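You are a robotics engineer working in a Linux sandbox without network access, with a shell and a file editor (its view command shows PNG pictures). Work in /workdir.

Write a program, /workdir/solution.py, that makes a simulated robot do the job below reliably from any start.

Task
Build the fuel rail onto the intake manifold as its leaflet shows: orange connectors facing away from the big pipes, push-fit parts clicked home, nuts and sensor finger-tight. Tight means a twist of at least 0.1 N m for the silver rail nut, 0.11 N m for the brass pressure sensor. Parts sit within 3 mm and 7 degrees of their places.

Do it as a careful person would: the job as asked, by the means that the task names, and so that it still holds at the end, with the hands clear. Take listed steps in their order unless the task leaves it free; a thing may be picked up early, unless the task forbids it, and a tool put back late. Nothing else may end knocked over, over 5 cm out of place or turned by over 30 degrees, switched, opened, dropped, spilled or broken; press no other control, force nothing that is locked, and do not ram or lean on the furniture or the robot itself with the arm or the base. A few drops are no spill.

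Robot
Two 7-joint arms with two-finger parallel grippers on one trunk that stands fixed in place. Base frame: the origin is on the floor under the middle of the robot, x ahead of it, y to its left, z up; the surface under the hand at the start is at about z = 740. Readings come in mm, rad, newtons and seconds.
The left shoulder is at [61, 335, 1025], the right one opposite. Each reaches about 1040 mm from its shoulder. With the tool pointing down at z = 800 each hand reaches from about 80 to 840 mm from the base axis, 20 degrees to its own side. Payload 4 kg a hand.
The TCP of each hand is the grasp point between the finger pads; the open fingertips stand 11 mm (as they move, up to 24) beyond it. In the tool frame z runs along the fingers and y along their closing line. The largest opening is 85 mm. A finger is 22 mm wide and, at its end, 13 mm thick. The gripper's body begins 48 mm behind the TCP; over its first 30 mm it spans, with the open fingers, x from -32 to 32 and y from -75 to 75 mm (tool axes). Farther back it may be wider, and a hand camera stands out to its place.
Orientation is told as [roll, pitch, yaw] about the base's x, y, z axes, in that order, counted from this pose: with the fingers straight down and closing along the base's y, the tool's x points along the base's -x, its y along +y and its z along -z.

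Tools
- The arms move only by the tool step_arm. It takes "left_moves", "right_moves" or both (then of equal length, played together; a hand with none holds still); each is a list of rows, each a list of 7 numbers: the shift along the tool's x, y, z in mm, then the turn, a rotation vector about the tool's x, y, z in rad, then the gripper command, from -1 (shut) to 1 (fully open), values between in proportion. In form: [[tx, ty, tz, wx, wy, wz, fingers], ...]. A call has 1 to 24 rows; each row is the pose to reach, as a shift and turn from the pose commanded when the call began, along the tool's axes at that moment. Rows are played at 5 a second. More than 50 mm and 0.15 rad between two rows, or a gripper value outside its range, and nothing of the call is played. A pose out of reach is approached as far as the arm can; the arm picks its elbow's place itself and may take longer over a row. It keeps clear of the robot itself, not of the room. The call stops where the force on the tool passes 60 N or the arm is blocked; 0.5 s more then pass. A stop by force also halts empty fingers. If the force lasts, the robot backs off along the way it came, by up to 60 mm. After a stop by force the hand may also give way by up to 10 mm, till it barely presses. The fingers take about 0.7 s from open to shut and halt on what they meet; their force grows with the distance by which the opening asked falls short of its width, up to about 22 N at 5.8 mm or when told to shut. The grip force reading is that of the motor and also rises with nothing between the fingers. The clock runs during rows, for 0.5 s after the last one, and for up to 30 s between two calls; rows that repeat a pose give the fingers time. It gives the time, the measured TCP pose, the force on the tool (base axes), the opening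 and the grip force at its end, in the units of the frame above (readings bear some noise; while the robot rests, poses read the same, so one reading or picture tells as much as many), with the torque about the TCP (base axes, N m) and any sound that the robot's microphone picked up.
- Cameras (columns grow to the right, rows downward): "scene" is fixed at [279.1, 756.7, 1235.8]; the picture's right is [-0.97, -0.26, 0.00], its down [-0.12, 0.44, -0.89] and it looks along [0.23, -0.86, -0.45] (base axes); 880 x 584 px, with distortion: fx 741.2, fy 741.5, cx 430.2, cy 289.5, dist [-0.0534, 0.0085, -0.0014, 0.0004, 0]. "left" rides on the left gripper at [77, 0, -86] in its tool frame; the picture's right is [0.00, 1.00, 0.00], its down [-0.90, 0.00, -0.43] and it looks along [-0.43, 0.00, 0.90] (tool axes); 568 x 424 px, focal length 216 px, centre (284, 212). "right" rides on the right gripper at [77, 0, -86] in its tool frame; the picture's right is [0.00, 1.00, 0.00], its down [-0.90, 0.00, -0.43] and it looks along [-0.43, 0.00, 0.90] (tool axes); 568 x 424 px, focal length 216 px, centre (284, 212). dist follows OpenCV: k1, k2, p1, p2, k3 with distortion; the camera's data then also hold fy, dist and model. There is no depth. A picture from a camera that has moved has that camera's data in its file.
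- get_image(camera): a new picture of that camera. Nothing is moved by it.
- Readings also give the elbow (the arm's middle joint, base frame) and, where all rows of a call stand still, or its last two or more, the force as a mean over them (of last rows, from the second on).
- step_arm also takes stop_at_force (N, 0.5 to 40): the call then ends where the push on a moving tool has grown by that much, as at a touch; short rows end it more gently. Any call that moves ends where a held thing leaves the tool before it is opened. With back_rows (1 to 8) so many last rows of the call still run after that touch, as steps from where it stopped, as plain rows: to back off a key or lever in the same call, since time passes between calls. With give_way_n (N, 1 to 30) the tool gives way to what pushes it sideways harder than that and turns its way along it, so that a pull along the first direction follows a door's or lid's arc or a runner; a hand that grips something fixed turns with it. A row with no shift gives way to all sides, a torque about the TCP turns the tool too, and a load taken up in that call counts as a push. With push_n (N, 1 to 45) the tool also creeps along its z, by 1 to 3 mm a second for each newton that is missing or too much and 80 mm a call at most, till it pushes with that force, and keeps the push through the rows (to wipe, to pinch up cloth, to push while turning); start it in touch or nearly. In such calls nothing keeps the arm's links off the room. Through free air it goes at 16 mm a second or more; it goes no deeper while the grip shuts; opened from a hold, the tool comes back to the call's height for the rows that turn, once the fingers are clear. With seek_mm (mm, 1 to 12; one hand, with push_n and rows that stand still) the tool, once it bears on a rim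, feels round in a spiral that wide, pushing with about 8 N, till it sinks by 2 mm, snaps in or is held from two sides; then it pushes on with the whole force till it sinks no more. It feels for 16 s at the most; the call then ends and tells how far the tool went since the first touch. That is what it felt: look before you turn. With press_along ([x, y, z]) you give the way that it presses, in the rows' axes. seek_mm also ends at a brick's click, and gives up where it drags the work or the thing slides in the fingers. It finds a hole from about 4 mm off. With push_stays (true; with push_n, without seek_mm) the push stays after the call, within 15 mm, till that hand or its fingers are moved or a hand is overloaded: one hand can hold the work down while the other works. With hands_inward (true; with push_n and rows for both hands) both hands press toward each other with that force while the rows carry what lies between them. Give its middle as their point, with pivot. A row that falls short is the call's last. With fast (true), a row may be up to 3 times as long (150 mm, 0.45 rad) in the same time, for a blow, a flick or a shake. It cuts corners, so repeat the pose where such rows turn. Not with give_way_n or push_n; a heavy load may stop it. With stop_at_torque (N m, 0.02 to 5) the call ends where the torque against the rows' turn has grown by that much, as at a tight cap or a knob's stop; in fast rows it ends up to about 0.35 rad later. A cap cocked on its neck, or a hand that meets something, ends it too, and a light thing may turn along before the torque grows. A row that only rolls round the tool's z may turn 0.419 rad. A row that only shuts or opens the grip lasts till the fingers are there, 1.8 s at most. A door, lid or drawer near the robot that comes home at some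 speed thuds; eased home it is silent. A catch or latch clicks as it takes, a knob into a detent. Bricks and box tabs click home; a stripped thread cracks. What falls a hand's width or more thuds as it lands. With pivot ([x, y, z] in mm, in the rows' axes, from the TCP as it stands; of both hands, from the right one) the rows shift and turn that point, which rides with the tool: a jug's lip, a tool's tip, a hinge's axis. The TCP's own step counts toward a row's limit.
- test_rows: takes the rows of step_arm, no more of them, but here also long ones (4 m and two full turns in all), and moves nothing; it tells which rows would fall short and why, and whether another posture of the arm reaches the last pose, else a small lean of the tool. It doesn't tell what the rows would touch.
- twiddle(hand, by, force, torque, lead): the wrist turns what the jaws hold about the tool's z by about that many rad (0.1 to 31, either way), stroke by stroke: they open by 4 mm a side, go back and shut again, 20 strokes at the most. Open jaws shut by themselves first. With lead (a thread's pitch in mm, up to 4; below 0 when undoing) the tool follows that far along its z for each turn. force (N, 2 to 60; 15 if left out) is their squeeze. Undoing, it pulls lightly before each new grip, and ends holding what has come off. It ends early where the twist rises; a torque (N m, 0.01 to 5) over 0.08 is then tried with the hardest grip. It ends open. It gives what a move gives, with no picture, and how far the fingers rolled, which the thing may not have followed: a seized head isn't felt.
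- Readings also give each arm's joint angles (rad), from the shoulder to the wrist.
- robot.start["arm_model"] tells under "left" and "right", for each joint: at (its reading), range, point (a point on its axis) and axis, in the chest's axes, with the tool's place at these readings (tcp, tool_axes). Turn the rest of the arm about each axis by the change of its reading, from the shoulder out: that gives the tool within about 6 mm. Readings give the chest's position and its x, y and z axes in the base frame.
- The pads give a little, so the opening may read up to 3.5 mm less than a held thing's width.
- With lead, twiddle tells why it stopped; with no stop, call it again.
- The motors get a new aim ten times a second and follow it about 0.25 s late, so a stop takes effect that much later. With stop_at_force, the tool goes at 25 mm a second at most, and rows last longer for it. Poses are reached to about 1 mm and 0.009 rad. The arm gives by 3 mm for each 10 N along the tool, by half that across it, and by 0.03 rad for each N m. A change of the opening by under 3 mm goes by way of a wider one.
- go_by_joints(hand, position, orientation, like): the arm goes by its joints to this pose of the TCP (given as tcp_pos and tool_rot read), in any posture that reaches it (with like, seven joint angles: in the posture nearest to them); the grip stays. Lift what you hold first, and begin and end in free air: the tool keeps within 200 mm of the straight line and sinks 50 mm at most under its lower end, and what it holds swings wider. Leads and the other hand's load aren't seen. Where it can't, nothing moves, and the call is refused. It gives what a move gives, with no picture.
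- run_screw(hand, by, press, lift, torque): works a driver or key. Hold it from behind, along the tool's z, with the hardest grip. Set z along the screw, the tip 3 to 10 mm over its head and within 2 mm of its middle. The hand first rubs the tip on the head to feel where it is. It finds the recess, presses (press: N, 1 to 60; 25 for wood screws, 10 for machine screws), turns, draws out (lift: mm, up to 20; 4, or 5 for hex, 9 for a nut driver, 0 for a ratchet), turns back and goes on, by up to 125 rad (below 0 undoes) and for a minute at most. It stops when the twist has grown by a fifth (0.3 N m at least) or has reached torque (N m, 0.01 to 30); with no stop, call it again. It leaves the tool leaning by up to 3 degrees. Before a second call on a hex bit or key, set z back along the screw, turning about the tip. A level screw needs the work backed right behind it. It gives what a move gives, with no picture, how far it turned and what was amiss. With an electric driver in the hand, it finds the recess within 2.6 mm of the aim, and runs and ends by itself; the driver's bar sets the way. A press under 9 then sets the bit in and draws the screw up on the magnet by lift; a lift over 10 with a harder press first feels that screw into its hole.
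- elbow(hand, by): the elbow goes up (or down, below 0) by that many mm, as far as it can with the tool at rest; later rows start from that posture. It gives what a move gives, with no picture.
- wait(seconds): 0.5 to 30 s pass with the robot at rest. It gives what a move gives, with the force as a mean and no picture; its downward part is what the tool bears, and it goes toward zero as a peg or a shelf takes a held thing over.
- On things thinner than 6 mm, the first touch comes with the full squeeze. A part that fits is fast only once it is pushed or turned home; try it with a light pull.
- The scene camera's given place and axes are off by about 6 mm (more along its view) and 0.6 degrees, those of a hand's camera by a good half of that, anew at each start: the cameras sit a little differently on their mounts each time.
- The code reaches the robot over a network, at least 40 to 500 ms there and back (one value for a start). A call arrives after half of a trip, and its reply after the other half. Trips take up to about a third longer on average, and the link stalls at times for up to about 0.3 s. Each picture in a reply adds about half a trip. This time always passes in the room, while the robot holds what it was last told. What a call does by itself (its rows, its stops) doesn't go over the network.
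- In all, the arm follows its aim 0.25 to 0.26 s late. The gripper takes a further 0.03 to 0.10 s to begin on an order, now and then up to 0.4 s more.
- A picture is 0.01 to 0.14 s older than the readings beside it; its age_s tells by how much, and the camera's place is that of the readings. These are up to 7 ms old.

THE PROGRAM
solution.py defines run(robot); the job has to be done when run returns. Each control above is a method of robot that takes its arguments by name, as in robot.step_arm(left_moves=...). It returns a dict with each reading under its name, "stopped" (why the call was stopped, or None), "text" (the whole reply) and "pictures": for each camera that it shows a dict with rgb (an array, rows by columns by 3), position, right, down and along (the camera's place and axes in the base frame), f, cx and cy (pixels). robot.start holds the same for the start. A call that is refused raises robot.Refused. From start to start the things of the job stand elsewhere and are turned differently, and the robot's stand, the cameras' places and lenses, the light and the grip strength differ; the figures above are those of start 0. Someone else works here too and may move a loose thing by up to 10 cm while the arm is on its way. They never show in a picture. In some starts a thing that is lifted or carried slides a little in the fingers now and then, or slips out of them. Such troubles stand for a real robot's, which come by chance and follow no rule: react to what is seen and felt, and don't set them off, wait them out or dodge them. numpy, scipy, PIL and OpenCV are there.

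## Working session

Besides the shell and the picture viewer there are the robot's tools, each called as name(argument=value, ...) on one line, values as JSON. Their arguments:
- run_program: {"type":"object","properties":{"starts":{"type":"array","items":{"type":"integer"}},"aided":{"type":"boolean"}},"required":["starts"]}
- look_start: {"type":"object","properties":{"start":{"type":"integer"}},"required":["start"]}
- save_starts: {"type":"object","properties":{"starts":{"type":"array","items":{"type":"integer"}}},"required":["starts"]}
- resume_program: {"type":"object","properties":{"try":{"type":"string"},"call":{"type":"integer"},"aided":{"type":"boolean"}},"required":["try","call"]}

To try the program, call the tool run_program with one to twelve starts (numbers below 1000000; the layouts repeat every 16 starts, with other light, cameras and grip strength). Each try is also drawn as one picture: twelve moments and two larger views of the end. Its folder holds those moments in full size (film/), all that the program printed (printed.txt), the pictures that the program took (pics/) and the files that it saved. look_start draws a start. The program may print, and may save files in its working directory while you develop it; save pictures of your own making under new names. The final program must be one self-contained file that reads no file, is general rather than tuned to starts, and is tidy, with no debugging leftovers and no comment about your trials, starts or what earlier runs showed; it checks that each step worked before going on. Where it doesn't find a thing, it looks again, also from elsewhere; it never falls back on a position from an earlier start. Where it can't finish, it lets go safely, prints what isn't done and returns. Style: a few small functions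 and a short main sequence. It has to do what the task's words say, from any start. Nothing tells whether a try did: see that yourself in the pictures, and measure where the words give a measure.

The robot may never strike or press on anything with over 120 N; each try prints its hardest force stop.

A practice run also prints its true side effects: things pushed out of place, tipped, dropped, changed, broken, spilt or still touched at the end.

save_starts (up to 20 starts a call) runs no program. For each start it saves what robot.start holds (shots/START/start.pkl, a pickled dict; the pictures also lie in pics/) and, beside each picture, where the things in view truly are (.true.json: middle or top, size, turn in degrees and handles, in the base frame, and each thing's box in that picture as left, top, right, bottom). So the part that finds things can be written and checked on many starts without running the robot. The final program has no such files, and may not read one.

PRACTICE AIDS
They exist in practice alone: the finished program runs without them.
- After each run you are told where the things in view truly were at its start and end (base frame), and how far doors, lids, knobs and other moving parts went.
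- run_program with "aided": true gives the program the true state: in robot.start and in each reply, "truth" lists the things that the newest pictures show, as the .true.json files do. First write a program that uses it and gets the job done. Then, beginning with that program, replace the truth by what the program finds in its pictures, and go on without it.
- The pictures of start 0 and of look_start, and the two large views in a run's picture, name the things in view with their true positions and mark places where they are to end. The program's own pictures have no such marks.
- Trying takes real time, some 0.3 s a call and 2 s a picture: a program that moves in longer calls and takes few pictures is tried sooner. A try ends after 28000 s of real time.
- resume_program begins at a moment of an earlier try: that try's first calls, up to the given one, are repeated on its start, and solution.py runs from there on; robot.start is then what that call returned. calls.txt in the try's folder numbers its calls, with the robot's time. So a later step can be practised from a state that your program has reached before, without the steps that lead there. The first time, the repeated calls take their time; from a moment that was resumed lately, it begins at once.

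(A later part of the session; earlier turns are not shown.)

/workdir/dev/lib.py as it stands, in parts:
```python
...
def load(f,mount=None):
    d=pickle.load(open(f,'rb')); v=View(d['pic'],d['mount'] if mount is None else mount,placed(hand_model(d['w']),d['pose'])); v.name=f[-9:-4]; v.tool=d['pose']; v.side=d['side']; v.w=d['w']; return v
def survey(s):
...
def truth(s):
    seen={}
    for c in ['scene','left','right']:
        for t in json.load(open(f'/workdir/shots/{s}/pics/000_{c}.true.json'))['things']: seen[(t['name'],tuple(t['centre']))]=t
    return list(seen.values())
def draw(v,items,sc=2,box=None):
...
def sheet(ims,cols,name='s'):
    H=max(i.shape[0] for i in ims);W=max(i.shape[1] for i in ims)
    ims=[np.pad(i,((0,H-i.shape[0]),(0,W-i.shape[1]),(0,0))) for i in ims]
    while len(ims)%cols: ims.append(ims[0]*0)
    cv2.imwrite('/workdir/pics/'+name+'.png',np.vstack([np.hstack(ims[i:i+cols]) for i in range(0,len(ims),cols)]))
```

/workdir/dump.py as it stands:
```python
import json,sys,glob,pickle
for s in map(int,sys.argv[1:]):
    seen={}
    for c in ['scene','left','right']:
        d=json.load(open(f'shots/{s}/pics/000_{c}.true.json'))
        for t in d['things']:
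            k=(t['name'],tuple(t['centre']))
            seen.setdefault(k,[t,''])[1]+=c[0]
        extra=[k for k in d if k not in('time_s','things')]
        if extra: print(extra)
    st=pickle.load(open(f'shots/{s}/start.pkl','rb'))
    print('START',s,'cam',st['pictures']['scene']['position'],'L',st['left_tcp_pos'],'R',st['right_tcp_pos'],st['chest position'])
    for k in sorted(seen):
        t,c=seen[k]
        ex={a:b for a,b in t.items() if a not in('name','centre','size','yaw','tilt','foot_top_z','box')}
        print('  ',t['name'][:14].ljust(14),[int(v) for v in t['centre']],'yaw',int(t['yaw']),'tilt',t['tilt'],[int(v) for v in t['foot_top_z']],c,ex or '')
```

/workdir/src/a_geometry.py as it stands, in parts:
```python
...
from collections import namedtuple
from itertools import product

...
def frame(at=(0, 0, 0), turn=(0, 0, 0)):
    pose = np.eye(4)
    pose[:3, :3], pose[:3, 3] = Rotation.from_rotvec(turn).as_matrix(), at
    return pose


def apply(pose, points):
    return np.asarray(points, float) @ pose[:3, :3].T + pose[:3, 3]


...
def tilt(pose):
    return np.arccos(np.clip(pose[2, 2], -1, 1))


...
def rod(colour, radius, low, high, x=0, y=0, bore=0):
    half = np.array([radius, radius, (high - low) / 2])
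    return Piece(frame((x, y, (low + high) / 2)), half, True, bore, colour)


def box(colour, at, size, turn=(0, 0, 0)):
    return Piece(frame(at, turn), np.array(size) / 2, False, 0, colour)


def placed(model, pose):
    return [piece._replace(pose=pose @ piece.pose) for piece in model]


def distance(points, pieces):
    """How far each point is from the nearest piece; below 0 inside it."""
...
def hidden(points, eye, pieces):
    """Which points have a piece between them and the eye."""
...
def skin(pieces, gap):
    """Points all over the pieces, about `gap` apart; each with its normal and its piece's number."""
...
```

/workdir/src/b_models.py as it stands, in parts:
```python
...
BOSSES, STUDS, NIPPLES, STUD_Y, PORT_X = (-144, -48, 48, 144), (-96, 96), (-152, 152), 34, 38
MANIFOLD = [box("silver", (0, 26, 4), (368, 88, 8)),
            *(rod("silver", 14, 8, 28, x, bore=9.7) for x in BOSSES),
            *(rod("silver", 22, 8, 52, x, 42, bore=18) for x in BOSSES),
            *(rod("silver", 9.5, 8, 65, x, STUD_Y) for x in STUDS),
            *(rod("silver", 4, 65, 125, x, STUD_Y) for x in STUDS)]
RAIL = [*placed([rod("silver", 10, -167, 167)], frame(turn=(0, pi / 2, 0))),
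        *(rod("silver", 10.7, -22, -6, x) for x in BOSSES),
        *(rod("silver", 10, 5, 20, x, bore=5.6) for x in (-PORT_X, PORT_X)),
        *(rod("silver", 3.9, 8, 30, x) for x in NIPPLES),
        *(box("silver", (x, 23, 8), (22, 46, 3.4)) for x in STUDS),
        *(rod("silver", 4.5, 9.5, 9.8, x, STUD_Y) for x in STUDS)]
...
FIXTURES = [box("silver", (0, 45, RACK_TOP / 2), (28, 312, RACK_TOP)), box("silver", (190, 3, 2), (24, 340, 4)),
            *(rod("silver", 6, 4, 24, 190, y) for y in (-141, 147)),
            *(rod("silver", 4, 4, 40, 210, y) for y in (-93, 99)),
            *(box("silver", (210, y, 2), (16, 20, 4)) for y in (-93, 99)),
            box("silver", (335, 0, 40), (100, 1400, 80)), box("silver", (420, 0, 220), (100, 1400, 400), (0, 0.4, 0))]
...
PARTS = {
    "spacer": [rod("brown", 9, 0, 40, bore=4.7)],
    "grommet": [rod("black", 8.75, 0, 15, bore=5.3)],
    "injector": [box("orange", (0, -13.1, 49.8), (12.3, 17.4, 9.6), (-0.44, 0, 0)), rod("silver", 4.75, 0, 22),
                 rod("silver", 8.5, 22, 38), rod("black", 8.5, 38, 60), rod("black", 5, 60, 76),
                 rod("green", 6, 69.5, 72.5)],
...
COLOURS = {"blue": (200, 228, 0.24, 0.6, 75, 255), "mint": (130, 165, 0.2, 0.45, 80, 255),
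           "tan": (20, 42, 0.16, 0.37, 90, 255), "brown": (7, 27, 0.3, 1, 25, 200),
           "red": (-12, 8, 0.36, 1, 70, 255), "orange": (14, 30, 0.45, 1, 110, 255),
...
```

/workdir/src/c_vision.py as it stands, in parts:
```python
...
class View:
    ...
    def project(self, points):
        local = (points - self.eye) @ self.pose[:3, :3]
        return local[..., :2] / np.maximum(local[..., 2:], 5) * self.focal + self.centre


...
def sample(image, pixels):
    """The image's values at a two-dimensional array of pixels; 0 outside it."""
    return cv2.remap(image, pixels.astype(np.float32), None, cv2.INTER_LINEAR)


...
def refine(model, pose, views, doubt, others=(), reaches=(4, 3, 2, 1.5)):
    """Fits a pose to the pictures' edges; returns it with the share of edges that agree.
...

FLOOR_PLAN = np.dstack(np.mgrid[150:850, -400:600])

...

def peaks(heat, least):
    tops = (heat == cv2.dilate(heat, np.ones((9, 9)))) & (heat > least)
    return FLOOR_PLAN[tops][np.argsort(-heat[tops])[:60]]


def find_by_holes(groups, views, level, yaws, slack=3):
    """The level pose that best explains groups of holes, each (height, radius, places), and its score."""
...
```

View /workdir/pics/s.png

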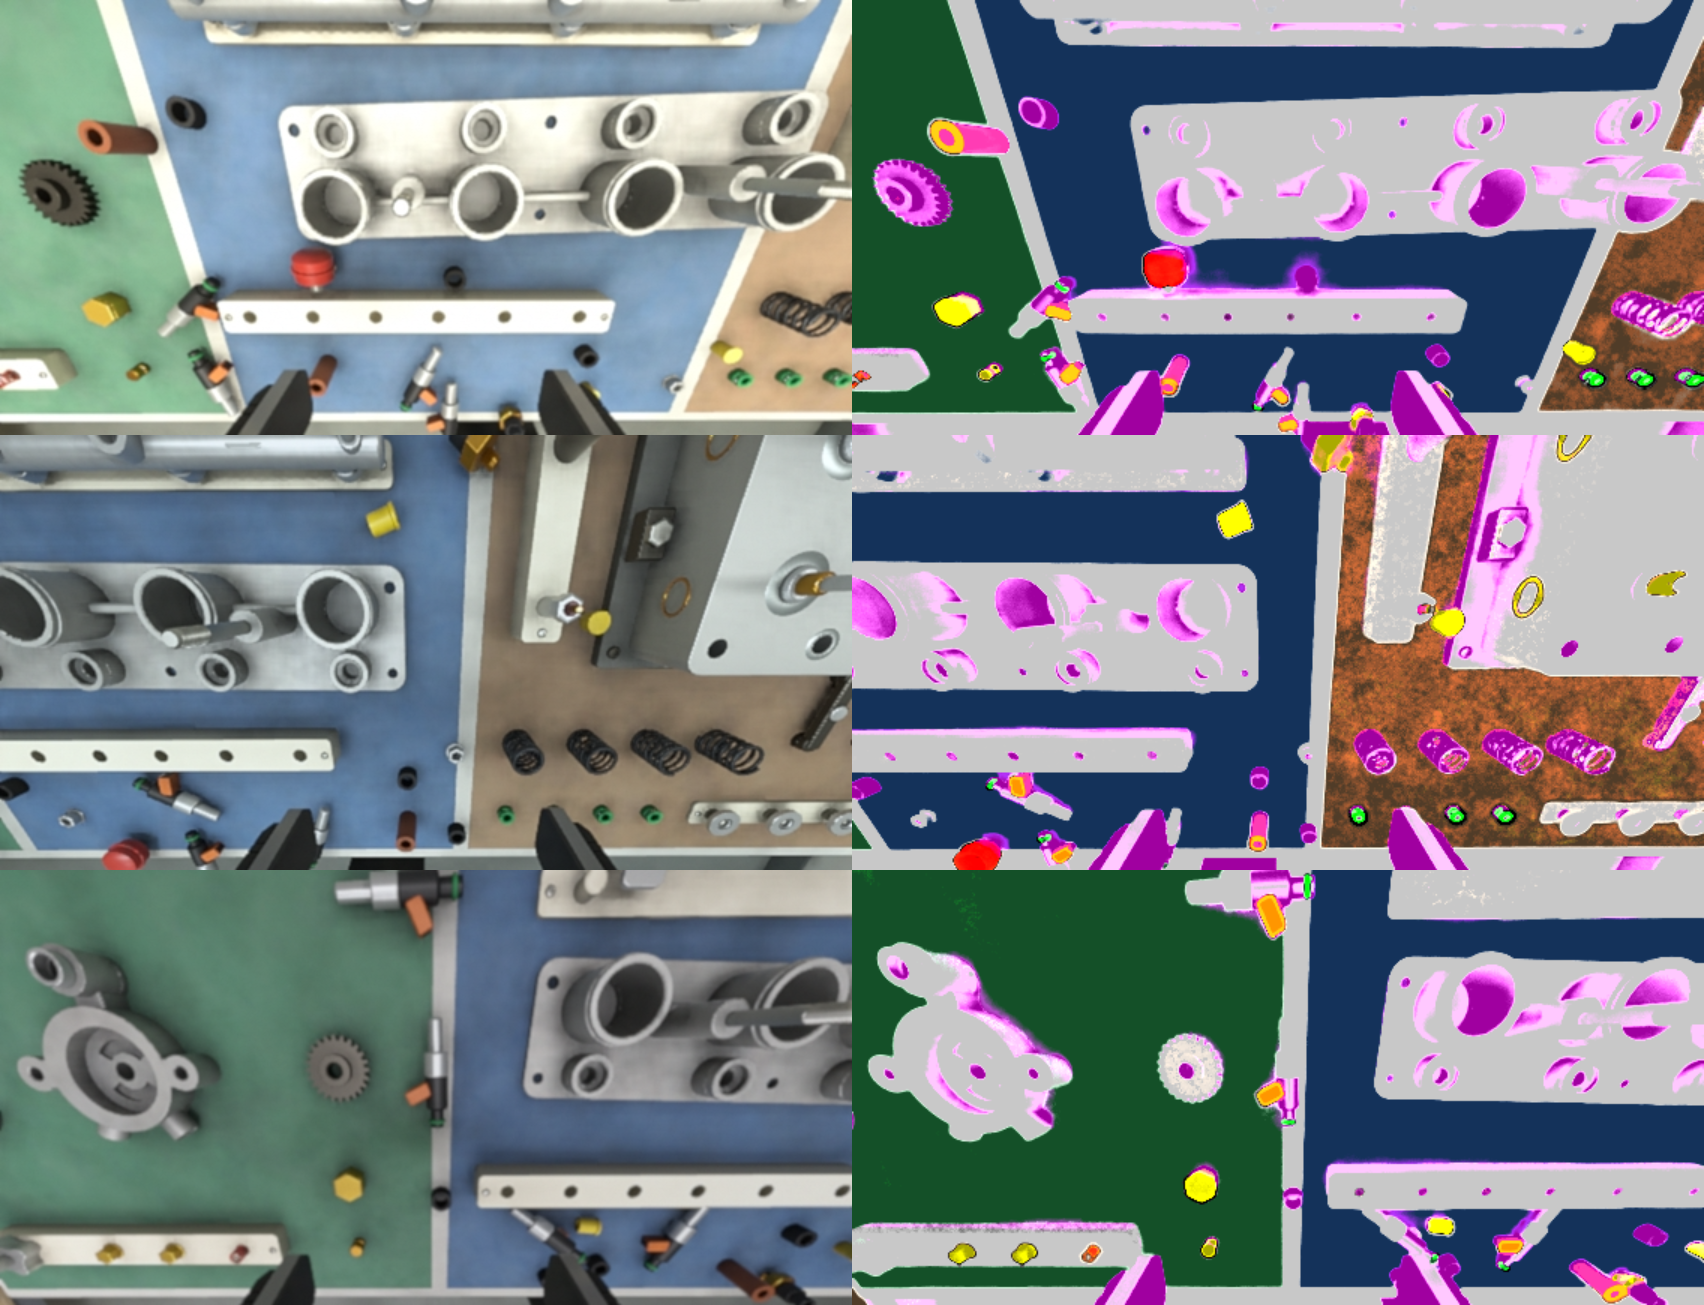

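```bash
cd /workdir && sed -i 's/"brown": (7, 27, 0.3, 1, 25, 200)/"brown": (7, 25, 0.35, 1, 25, 200)/' src/b_models.py && cat > src/d_parts.py <<'E'
# ---------------------------------------------------------------- finding the small parts

DICE = np.random.default_rng(0)
DIRECTIONS = Rotation.random(200, DICE).apply([0, 0, 1])


class Likeness:
    """Tells how well the colours in pictures fit a kind of part at given poses."""

    def __init__(self, kind):
        model = PARTS[kind]
        self.body = skin(model, 2)[:, :3]
        self.middle = np.array([0, 0, self.body[:, 2].max() / 2])
        points = DICE.permutation(skin(model, 1.5))[:220]
        on, around = points[:, :3], points[:, :3] + 2.6 * points[:, 3:6]
        self.points = np.vstack([on, around]) - self.middle
        colours = np.array([model[int(number)].colour for number in points[:, 6]])
        self.masks = {name: np.tile(colours == name, 2) for name in set(colours)}
        rarity = np.array([np.mean(colours == name) ** -0.6 for name in colours])
        grown = [piece._replace(half=piece.half + 1.7) for piece in model]
        self.weights = []
        for way in DIRECTIONS:
            shown = rarity * ~hidden(on, 1e4 * way, model) * (points[:, 3:6] @ way).clip(0)
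            beside = rarity * ~hidden(around - 200 * way, 1e4 * way, grown)
            self.weights.append(np.r_[shown / shown.sum(), -0.7 * beside / max(beside.sum(), 1)])
        self.weights = np.float32(self.weights)

    def __call__(self, turns, centres, views):
        points = np.float32(self.points) @ np.float32(turns).transpose(0, 2, 1) + np.float32(centres)[:, None]
        total = 0
        for view in views:
            pixels = view.project(points)
            ways = np.einsum("nij,ni->nj", turns, view.eye - centres)
            weights = self.weights[(ways @ DIRECTIONS.T).argmax(1)]
            total += sum((sample(view.colours[name], pixels[:, mask]) * weights[:, mask]).sum(1)
                         for name, mask in self.masks.items())
        return total / (255 * len(views))


likeness = cache(Likeness)


def best_views(point, views, others, count=4):
    """The nearest views that show the place round this point freely."""
    spots = point + np.array([(0, 0, 0), (9, 0, 0), (-9, 0, 0), (0, 9, 0), (0, -9, 0)])
    good = [view for view in views if sample(view.clear, view.project(point + 2 * (spots - point))[None]).all()
            and hidden(spots, view.eye, others).sum() < 2]
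    return sorted(good, key=lambda view: norm(view.eye - point))[:count]


def search(kind, slant, near, views, level):
    """The pose, about this slant and resting on the bench, whose colours fit best; and how well."""
    like, long = likeness(kind), kind == "injector"

    def posed(x):
        turns = Rotation.from_euler("ZYZ", x[:, 2:]).as_matrix()
        height = -(turns[:, 2] @ (like.body[::3] - like.middle).T).min(1)
        return turns, np.c_[x[:, :2], level + height]

    x = DICE.normal([*near[:2], 0, slant, 0], [3.5, 3.5, 9, 0.08, 9], (2500 if long else 500, 5))
    if long:
        x[:, 4] = x[:, 4] if slant < 1 else DICE.choice([0, pi], len(x)) + DICE.normal(0, 0.4, len(x))
        x[:, :2] -= posed(x)[0][:, :2] @ (PARTS[kind][0].pose[:3, 3] - like.middle)
    for size in (1, 0.7, 0.5, 0.3, 0.2):
        x = x[np.argsort(-like(*posed(x), views))[:12]]
        steps = DICE.normal(0, size * np.array([2, 2, 0.15, 0.15, 0.2]), (300, 5)) * (1 if long else [1, 1, 2, 1, 0])
        x = np.vstack([x, np.repeat(x, 25, 0) + steps])
    scores = like(*posed(x), views)
    turn, centre = (each[scores.argmax()] for each in posed(x))
    return frame(centre, Rotation.from_matrix(turn).as_rotvec()) @ frame(-like.middle), scores.max()


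def anchors(kind, views, level, heights):
    """Spots where the colour of the part's first piece shows as a patch of about its size."""
    piece, found = PARTS[kind][0], []
    radius = piece.half[0]
    for height in heights:
        total = count = 0
        for view in views:
            pixels = view.project(np.dstack([FLOOR_PLAN, np.full(FLOOR_PLAN.shape[:2], level + height)]))
            seen = sample(view.clear, pixels) * np.float32(((FLOOR_PLAN - view.eye[:2]) ** 2).sum(2) + 100 ** 2) ** -2
            total, count = total + sample(view.colours[piece.colour], pixels) * seen, count + seen
        share = total / (255 * count + 1e-20)
        heat = cv2.GaussianBlur(share, (0, 0), 0.5 * radius) - 0.8 * cv2.GaussianBlur(share, (0, 0), 1.5 * radius)
        found += [np.r_[spot, level + height] for spot in peaks(heat, 0.2, 200)]
    return found
E
python3 - <<'E'
s=open('src/a_geometry.py').read()
s=s.replace("from itertools import product","from functools import cache\nfrom itertools import product")
open('src/a_geometry.py','w').write(s)
s=open('src/c_vision.py').read()
s=s.replace("def peaks(heat, least):","def peaks(heat, least, most=60):").replace("[:60]]","[:most]]")
s=s.replace("local = (points - self.eye) @ self.pose[:3, :3]","local = (points - self.eye.astype(points.dtype)) @ self.pose[:3, :3].astype(points.dtype)")
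s=s.replace("np.maximum(local[..., 2:], 5) * self.focal + self.centre","np.maximum(local[..., 2:], 5) * self.focal + self.centre.astype(points.dtype)")
s=s.replace("FLOOR_PLAN = np.dstack(np.mgrid[150:850, -400:600])","FLOOR_PLAN = np.dstack(np.mgrid[150:850, -400:600]).astype(float)")
open('src/c_vision.py','w').write(s)
E
cat > dev/cachebig.py <<'E'
exec(open('/workdir/dev/lib.py').read())
Y=np.arange(0,2*pi,0.008); out={}
for s in range(16):
    vs,bench=survey(s); sv=vs[6:12]+vs[17:]; z=bench[2,3]
    m,sc=find_by_holes([(52,18,[(x,42) for x in BOSSES]),(28,9.7,[(x,0) for x in BOSSES])],sv,z,Y)
    m2,ag=refine(MANIFOLD,m,sv,np.array([2,2,.5,.001,.001,.02]))
    r,sc=max([find_by_holes([(20,5.6,[(-38,0),(38,0)]),(9.7,4.5,[(x,34) for x in STUDS])],sv,z+h,Y) for h in(22,34)],key=lambda x:x[1])
    r2,ag=refine(RAIL,r,sv,np.array([2,2,2,.05,.01,.02])); out[s]=m2,r2
pickle.dump(out,open('/workdir/dev/big.pkl','wb'))
E
python3 dev/cachebig.py
cat > dev/t7.py <<'E'
exec(open('/workdir/dev/lib.py').read())
BIG=pickle.load(open('/workdir/dev/big.pkl','rb'))
NAME={'injector grommet':'grommet','rail spacer':'spacer','brass pressure sensor':'sensor','red pulse damper':'damper','fuel injector':'injector','silver rail nut':'nut','yellow dust cap':'cap'}
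H=dict(spacer=(25,),grommet=(10,),injector=(11,53),nut=(7,),damper=(20,),sensor=(15,),cap=(12,))
kinds=sys.argv[1].split(',')
for s in map(int,sys.argv[2:]):
    vs,bench=survey(s); m,r=BIG[s]; z=bench[2,3]; sv=vs[6:12]+vs[17:]
    big=placed(MANIFOLD,m)+placed(RAIL,r)+placed(FIXTURES,bench)
    for kind in kinds:
        t0=time.time(); A=anchors(kind,sv,z,H[kind]); A=[a for a in A if -150<a[0]-bench[0,3]<283 and abs(a[1]-bench[1,3])<380 and distance(a,big)>2]; t1=time.time()
        T=[t for t in truth(s) if NAME.get(t['name'])==kind]; res=[]
        for a in A:
            V=best_views(a,vs,big)
            if not V: continue
            c=[search(kind,sl,a,V,z) for sl in ((0.05,pi/2) if kind in('spacer','grommet','injector') else (0,pi/2,pi))]
            p,sc=max(c,key=lambda x:x[1])
            if sc<.3: continue
            p2,ag=refine(PARTS[kind],p,V,np.array([1.5,1.5,1.5,.1,.1,.15]),big,(2.5,2,1.5))
            cen=apply(p2,likeness(kind).middle); t=min(T,key=lambda t:norm(t['centre']-cen)); e=cen-t['centre']
            res.append((sc,'  %s %s n%d sc %s edge %.2f tilt %.0f>%.0f'%(kind[:3],apply(inv(bench),cen).round(),len(V),np.round([x[1] for x in c],2),ag,np.degrees(tilt(p)),np.degrees(tilt(p2)))+(' TRUE %s tilt %s'%(e.round(1),t['tilt']) if norm(e)<12 else '')))
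        print(s,kind,len(A),'anchors %.1fs %.1fs'%(t1-t0,time.time()-t1))
        for x in sorted(res,reverse=True)[:len(T)+3]: print(x[1])
E
python3 dev/t7.py spacer,grommet,injector,nut,damper,sensor,cap 1
```

```text
1 spacer 6 anchors 0.9s 5.0s
  spa [-87. 205.  20.] n4 sc [0.76 0.57] edge 0.85 tilt 12>2 TRUE [ 0.8  0.5 -0.5] tilt 0
  spa [ -19. -208.   20.] n4 sc [0.7  0.54] edge 0.78 tilt 9>3 TRUE [-0.  -2.4 -0.9] tilt 0
  spa [ 27. -39.  22.] n4 sc [0.57 0.35] edge 0.42 tilt 12>12
  spa [ 18. 107.  21.] n4 sc [0.56 0.39] edge 0.28 tilt 14>15
  spa [-91. 142.  21.] n4 sc [0.36 0.25] edge 0.42 tilt 29>29
1 grommet 58 anchors 1.2s 41.5s
  gro [-62.  73.  11.] n4 sc [0.97 0.9 ] edge 0.73 tilt 19>18 TRUE [ 2.5 -1.2  3.3] tilt 0
  gro [-89.  18.   8.] n4 sc [0.96 0.93] edge 0.90 tilt 15>5 TRUE [0.8 0.3 0.8] tilt 0
  gro [-86. 205.   8.] n4 sc [0.94 0.87] edge 0.48 tilt 5>4
  gro [-86. 205.   8.] n4 sc [0.93 0.83] edge 0.49 tilt 5>0
  gro [  96. -211.    7.] n4 sc [0.92 0.87] edge 0.85 tilt 7>1 TRUE [ 0.2 -0.5  0.1] tilt 0
  gro [ 43. -44.   9.] n4 sc [0.76 0.82] edge 0.33 tilt 87>86
  gro [ -19. -206.    9.] n4 sc [0.81 0.81] edge 0.48 tilt 12>5
1 injector 11 anchors 1.8s 21.4s
  inj [ 35. -23.   7.] n4 sc [0.57 0.85] edge 0.80 tilt 91>90 TRUE [ 8.   0.2 -1.9] tilt 90
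  inj [-84. 128.   8.] n4 sc [0.54 0.77] edge 0.73 tilt 92>90 TRUE [-1.5 -7.2  0. ] tilt 90
  inj [-25. 250.   8.] n4 sc [0.24 0.65] edge 0.80 tilt 92>89 TRUE [-6.7 -0.8 -0. ] tilt 90
  inj [-25. 250.   8.] n4 sc [0.24 0.65] edge 0.80 tilt 88>89 TRUE [-6.7 -0.8 -0.2] tilt 90
  inj [ 35. -23.   6.] n4 sc [0.45 0.65] edge 0.73 tilt 86>90 TRUE [ 8.   0.3 -2. ] tilt 90
  inj [23. 84. 41.] n4 sc [0.63 0.45] edge 0.73 tilt 1>5 TRUE [ 3.2 -6.8 -1.8] tilt 6
  inj [-76. 122.  25.] n4 sc [0.53 0.59] edge 0.46 tilt 110>108
1 nut 87 anchors 1.3s 99.5s
  nut [ 32. -13.   8.] n4 sc [0.97 0.99 0.94] edge 0.42 tilt 64>85
  nut [-77. 127.  10.] n4 sc [0.97 0.99 0.97] edge 0.47 tilt 78>81
  nut [-70. 124.   8.] n4 sc [0.82 0.86 0.9 ] edge 0.43 tilt 159>156
  nut [32. -7. 10.] n4 sc [0.85 0.9  0.86] edge 0.45 tilt 53>56
1 damper 1 anchors 1.1s 2.0s
  dam [ -72. -137.   14.] n4 sc [0.83 0.84 0.68] edge 0.48 tilt 71>68 TRUE [-3.8 -6.  -6. ] tilt 135
1 sensor 1 anchors 1.1s 1.7s
  sen [ 137. -329.   20.] n3 sc [0.56 0.51 0.3 ] edge 0.23 tilt 7>8
1 cap 2 anchors 1.1s 3.0s
  cap [-80. -88.   8.] n4 sc [0.86 0.92 0.79] edge 0.65 tilt 99>106 TRUE [-0.  -0.2  0.6] tilt 86
  cap [  0. 304.   5.] n4 sc [0.58 0.69 0.67] edge 0.39 tilt 85>90
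```

```bash
cd /workdir && cat > dev/t8.py <<'E'
exec(open('/workdir/dev/lib.py').read())
X,Y=np.meshgrid(np.arange(290,-150,-1.),np.arange(420,-420,-1.),indexing='ij')
ims=[]
for s in map(int,sys.argv[1:]):
    vs,bench=survey(s); P=apply(bench,np.dstack([X,Y,0*X+8])); best=np.full(X.shape,1e9); im=np.zeros((*X.shape,3),np.uint8)
    for v in vs[6:12]+vs[17:]:
        u=v.project(P); d=norm(P-v.eye,axis=2)+1e9*(sample(v.clear,u)==0); k=d<best; best[k]=d[k]; im[k]=sample(v.rgb,u)[k][:,::-1]
    cv2.putText(im,str(s),(3,22),0,.8,(0,0,255),2); ims.append(im)
sheet(ims,2)
E
python3 dev/t8.py 0 1 2 3 4 5 6 7; cp pics/s.png pics/mosaicA.png; python3 dev/t8.py 8 9 10 11 12 13 14 15;  cp pics/s.png pics/mosaicB.png
```

```text
(no output)
```

View /workdir/pics/mosaicA.png

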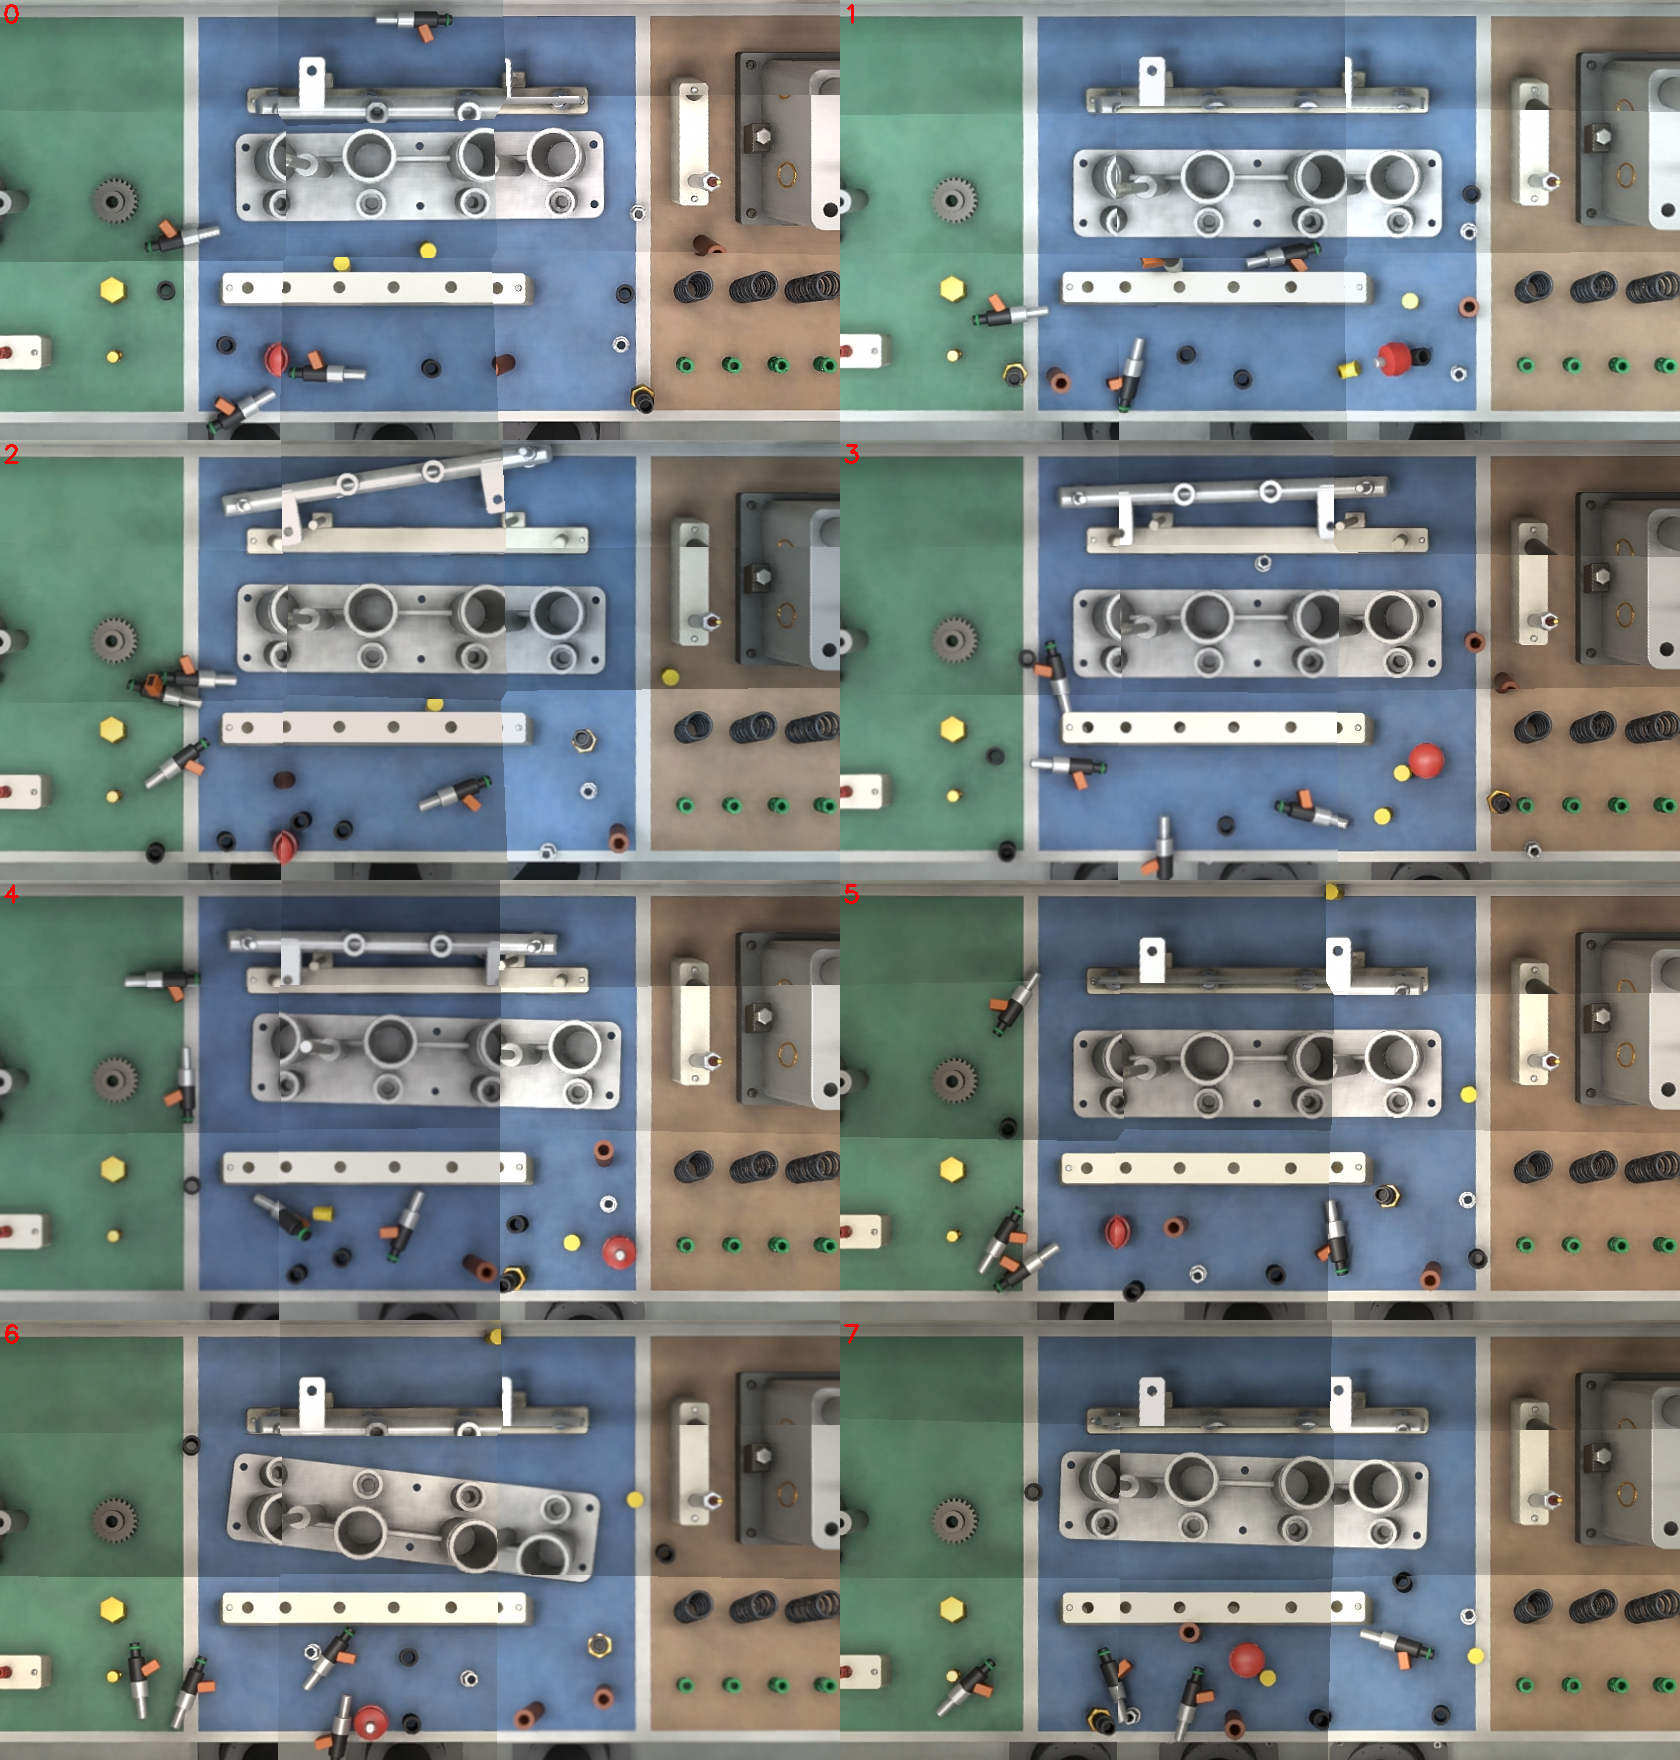

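View /workdir/pics/mosaicB.png

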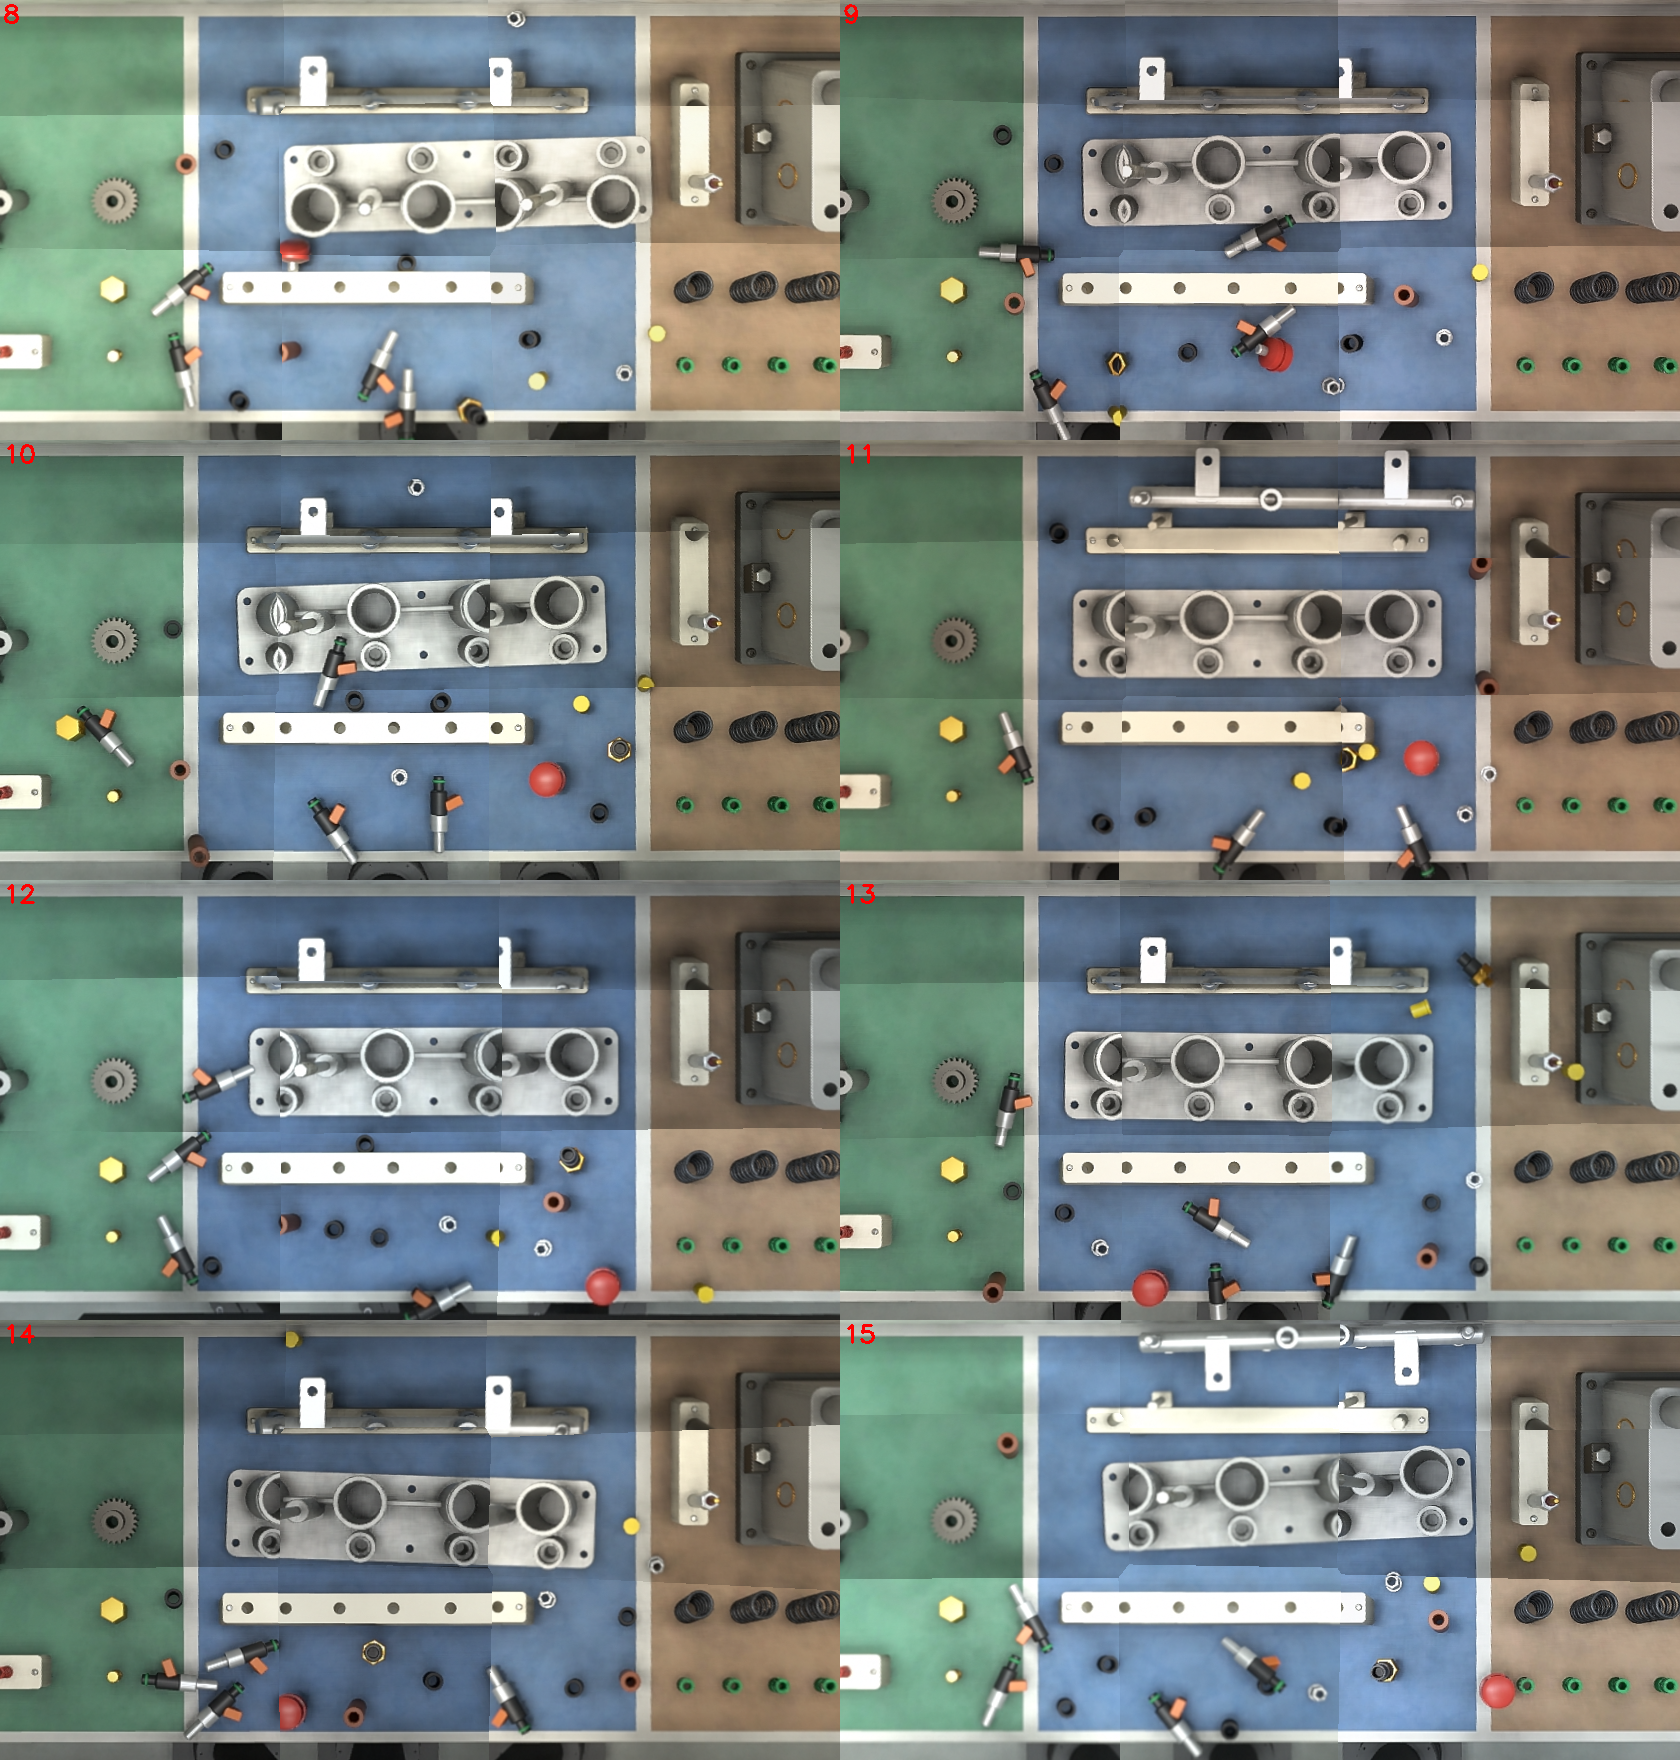

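```bash
cd /workdir
python3 dump.py $(seq 0 15) | grep -v 'tilt 0 \|START' | grep -v 'injector.*tilt 90' | cut -c1-90
cat > dev/t9.py <<'E'
exec(open('/workdir/dev/lib.py').read())
vs,bench=survey(12)
N=[rod('s',22.5,0,14,89,305),rod('s',12,0,16,0,308),rod('s',6,0,20,-66,308),box('s',(-65,470,13),(30,200,27)),rod('s',45,0,50,95,460),
   box('s',(150,-262,16),(120,28,32)),rod('s',6,32,115,115,-262),rod('s',8,32,170,185,-262),
   box('s',(152,-465,5),(170,300,10)),box('s',(152,-465,55),(140,260,90)),*(rod('s',14,0,45,3,y) for y in(-265,-315,-365)),*(rod('s',7,0,12,-73,y) for y in(-262,-305,-348))]
P=placed(N,bench)
sheet([draw(vs[k],[P],1.5)[:480] for k in(17,18,19,10)]+[draw(vs[k],[P],1.5)[:480] for k in(3,2)],2)
E
python3 dev/t9.py
```

```text
   fuel injector  [405, 240, 782] yaw -160 tilt 6 [743, 821] slr 
   injector gromm [319, -9, 751] yaw -169 tilt 44 [740, 762] slr 
   red pulse damp [317, 18, 760] yaw -1 tilt 135 [734, 786] slr 
   yellow dust ca [305, 62, 747] yaw -166 tilt 86 [737, 757] slr 
   injector gromm [557, 333, 748] yaw 153 tilt 1 [740, 755] slr 
   fuel injector  [438, 234, 751] yaw -32 tilt 69 [722, 779] slr 
   red pulse damp [404, -99, 756] yaw 110 tilt 180 [740, 773] slr 
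   yellow dust ca [442, 197, 747] yaw 163 tilt 86 [737, 757] slr 
   red pulse damp [325, 99, 756] yaw -46 tilt 180 [740, 773] slr 
   fuel injector  [414, 88, 751] yaw 165 tilt 98 [736, 766] slr 
   red pulse damp [419, 225, 755] yaw 54 tilt 80 [732, 778] slr 
   fuel injector  [485, 48, 749] yaw 0 tilt 79 [729, 769] slr 
   red pulse damp [374, 41, 759] yaw 178 tilt 113 [731, 787] slr 
   fuel injector  [457, 27, 782] yaw -176 tilt 6 [744, 821] slr 
   fuel injector  [429, 305, 749] yaw -120 tilt 94 [737, 761] slr 
   brass pressure [636, -115, 751] yaw 143 tilt 100 [731, 770] slr 
   yellow dust ca [596, -60, 747] yaw 19 tilt 86 [737, 757] slr 
   fuel injector  [386, 4, 752] yaw -21 tilt 71 [723, 780] slr 
```

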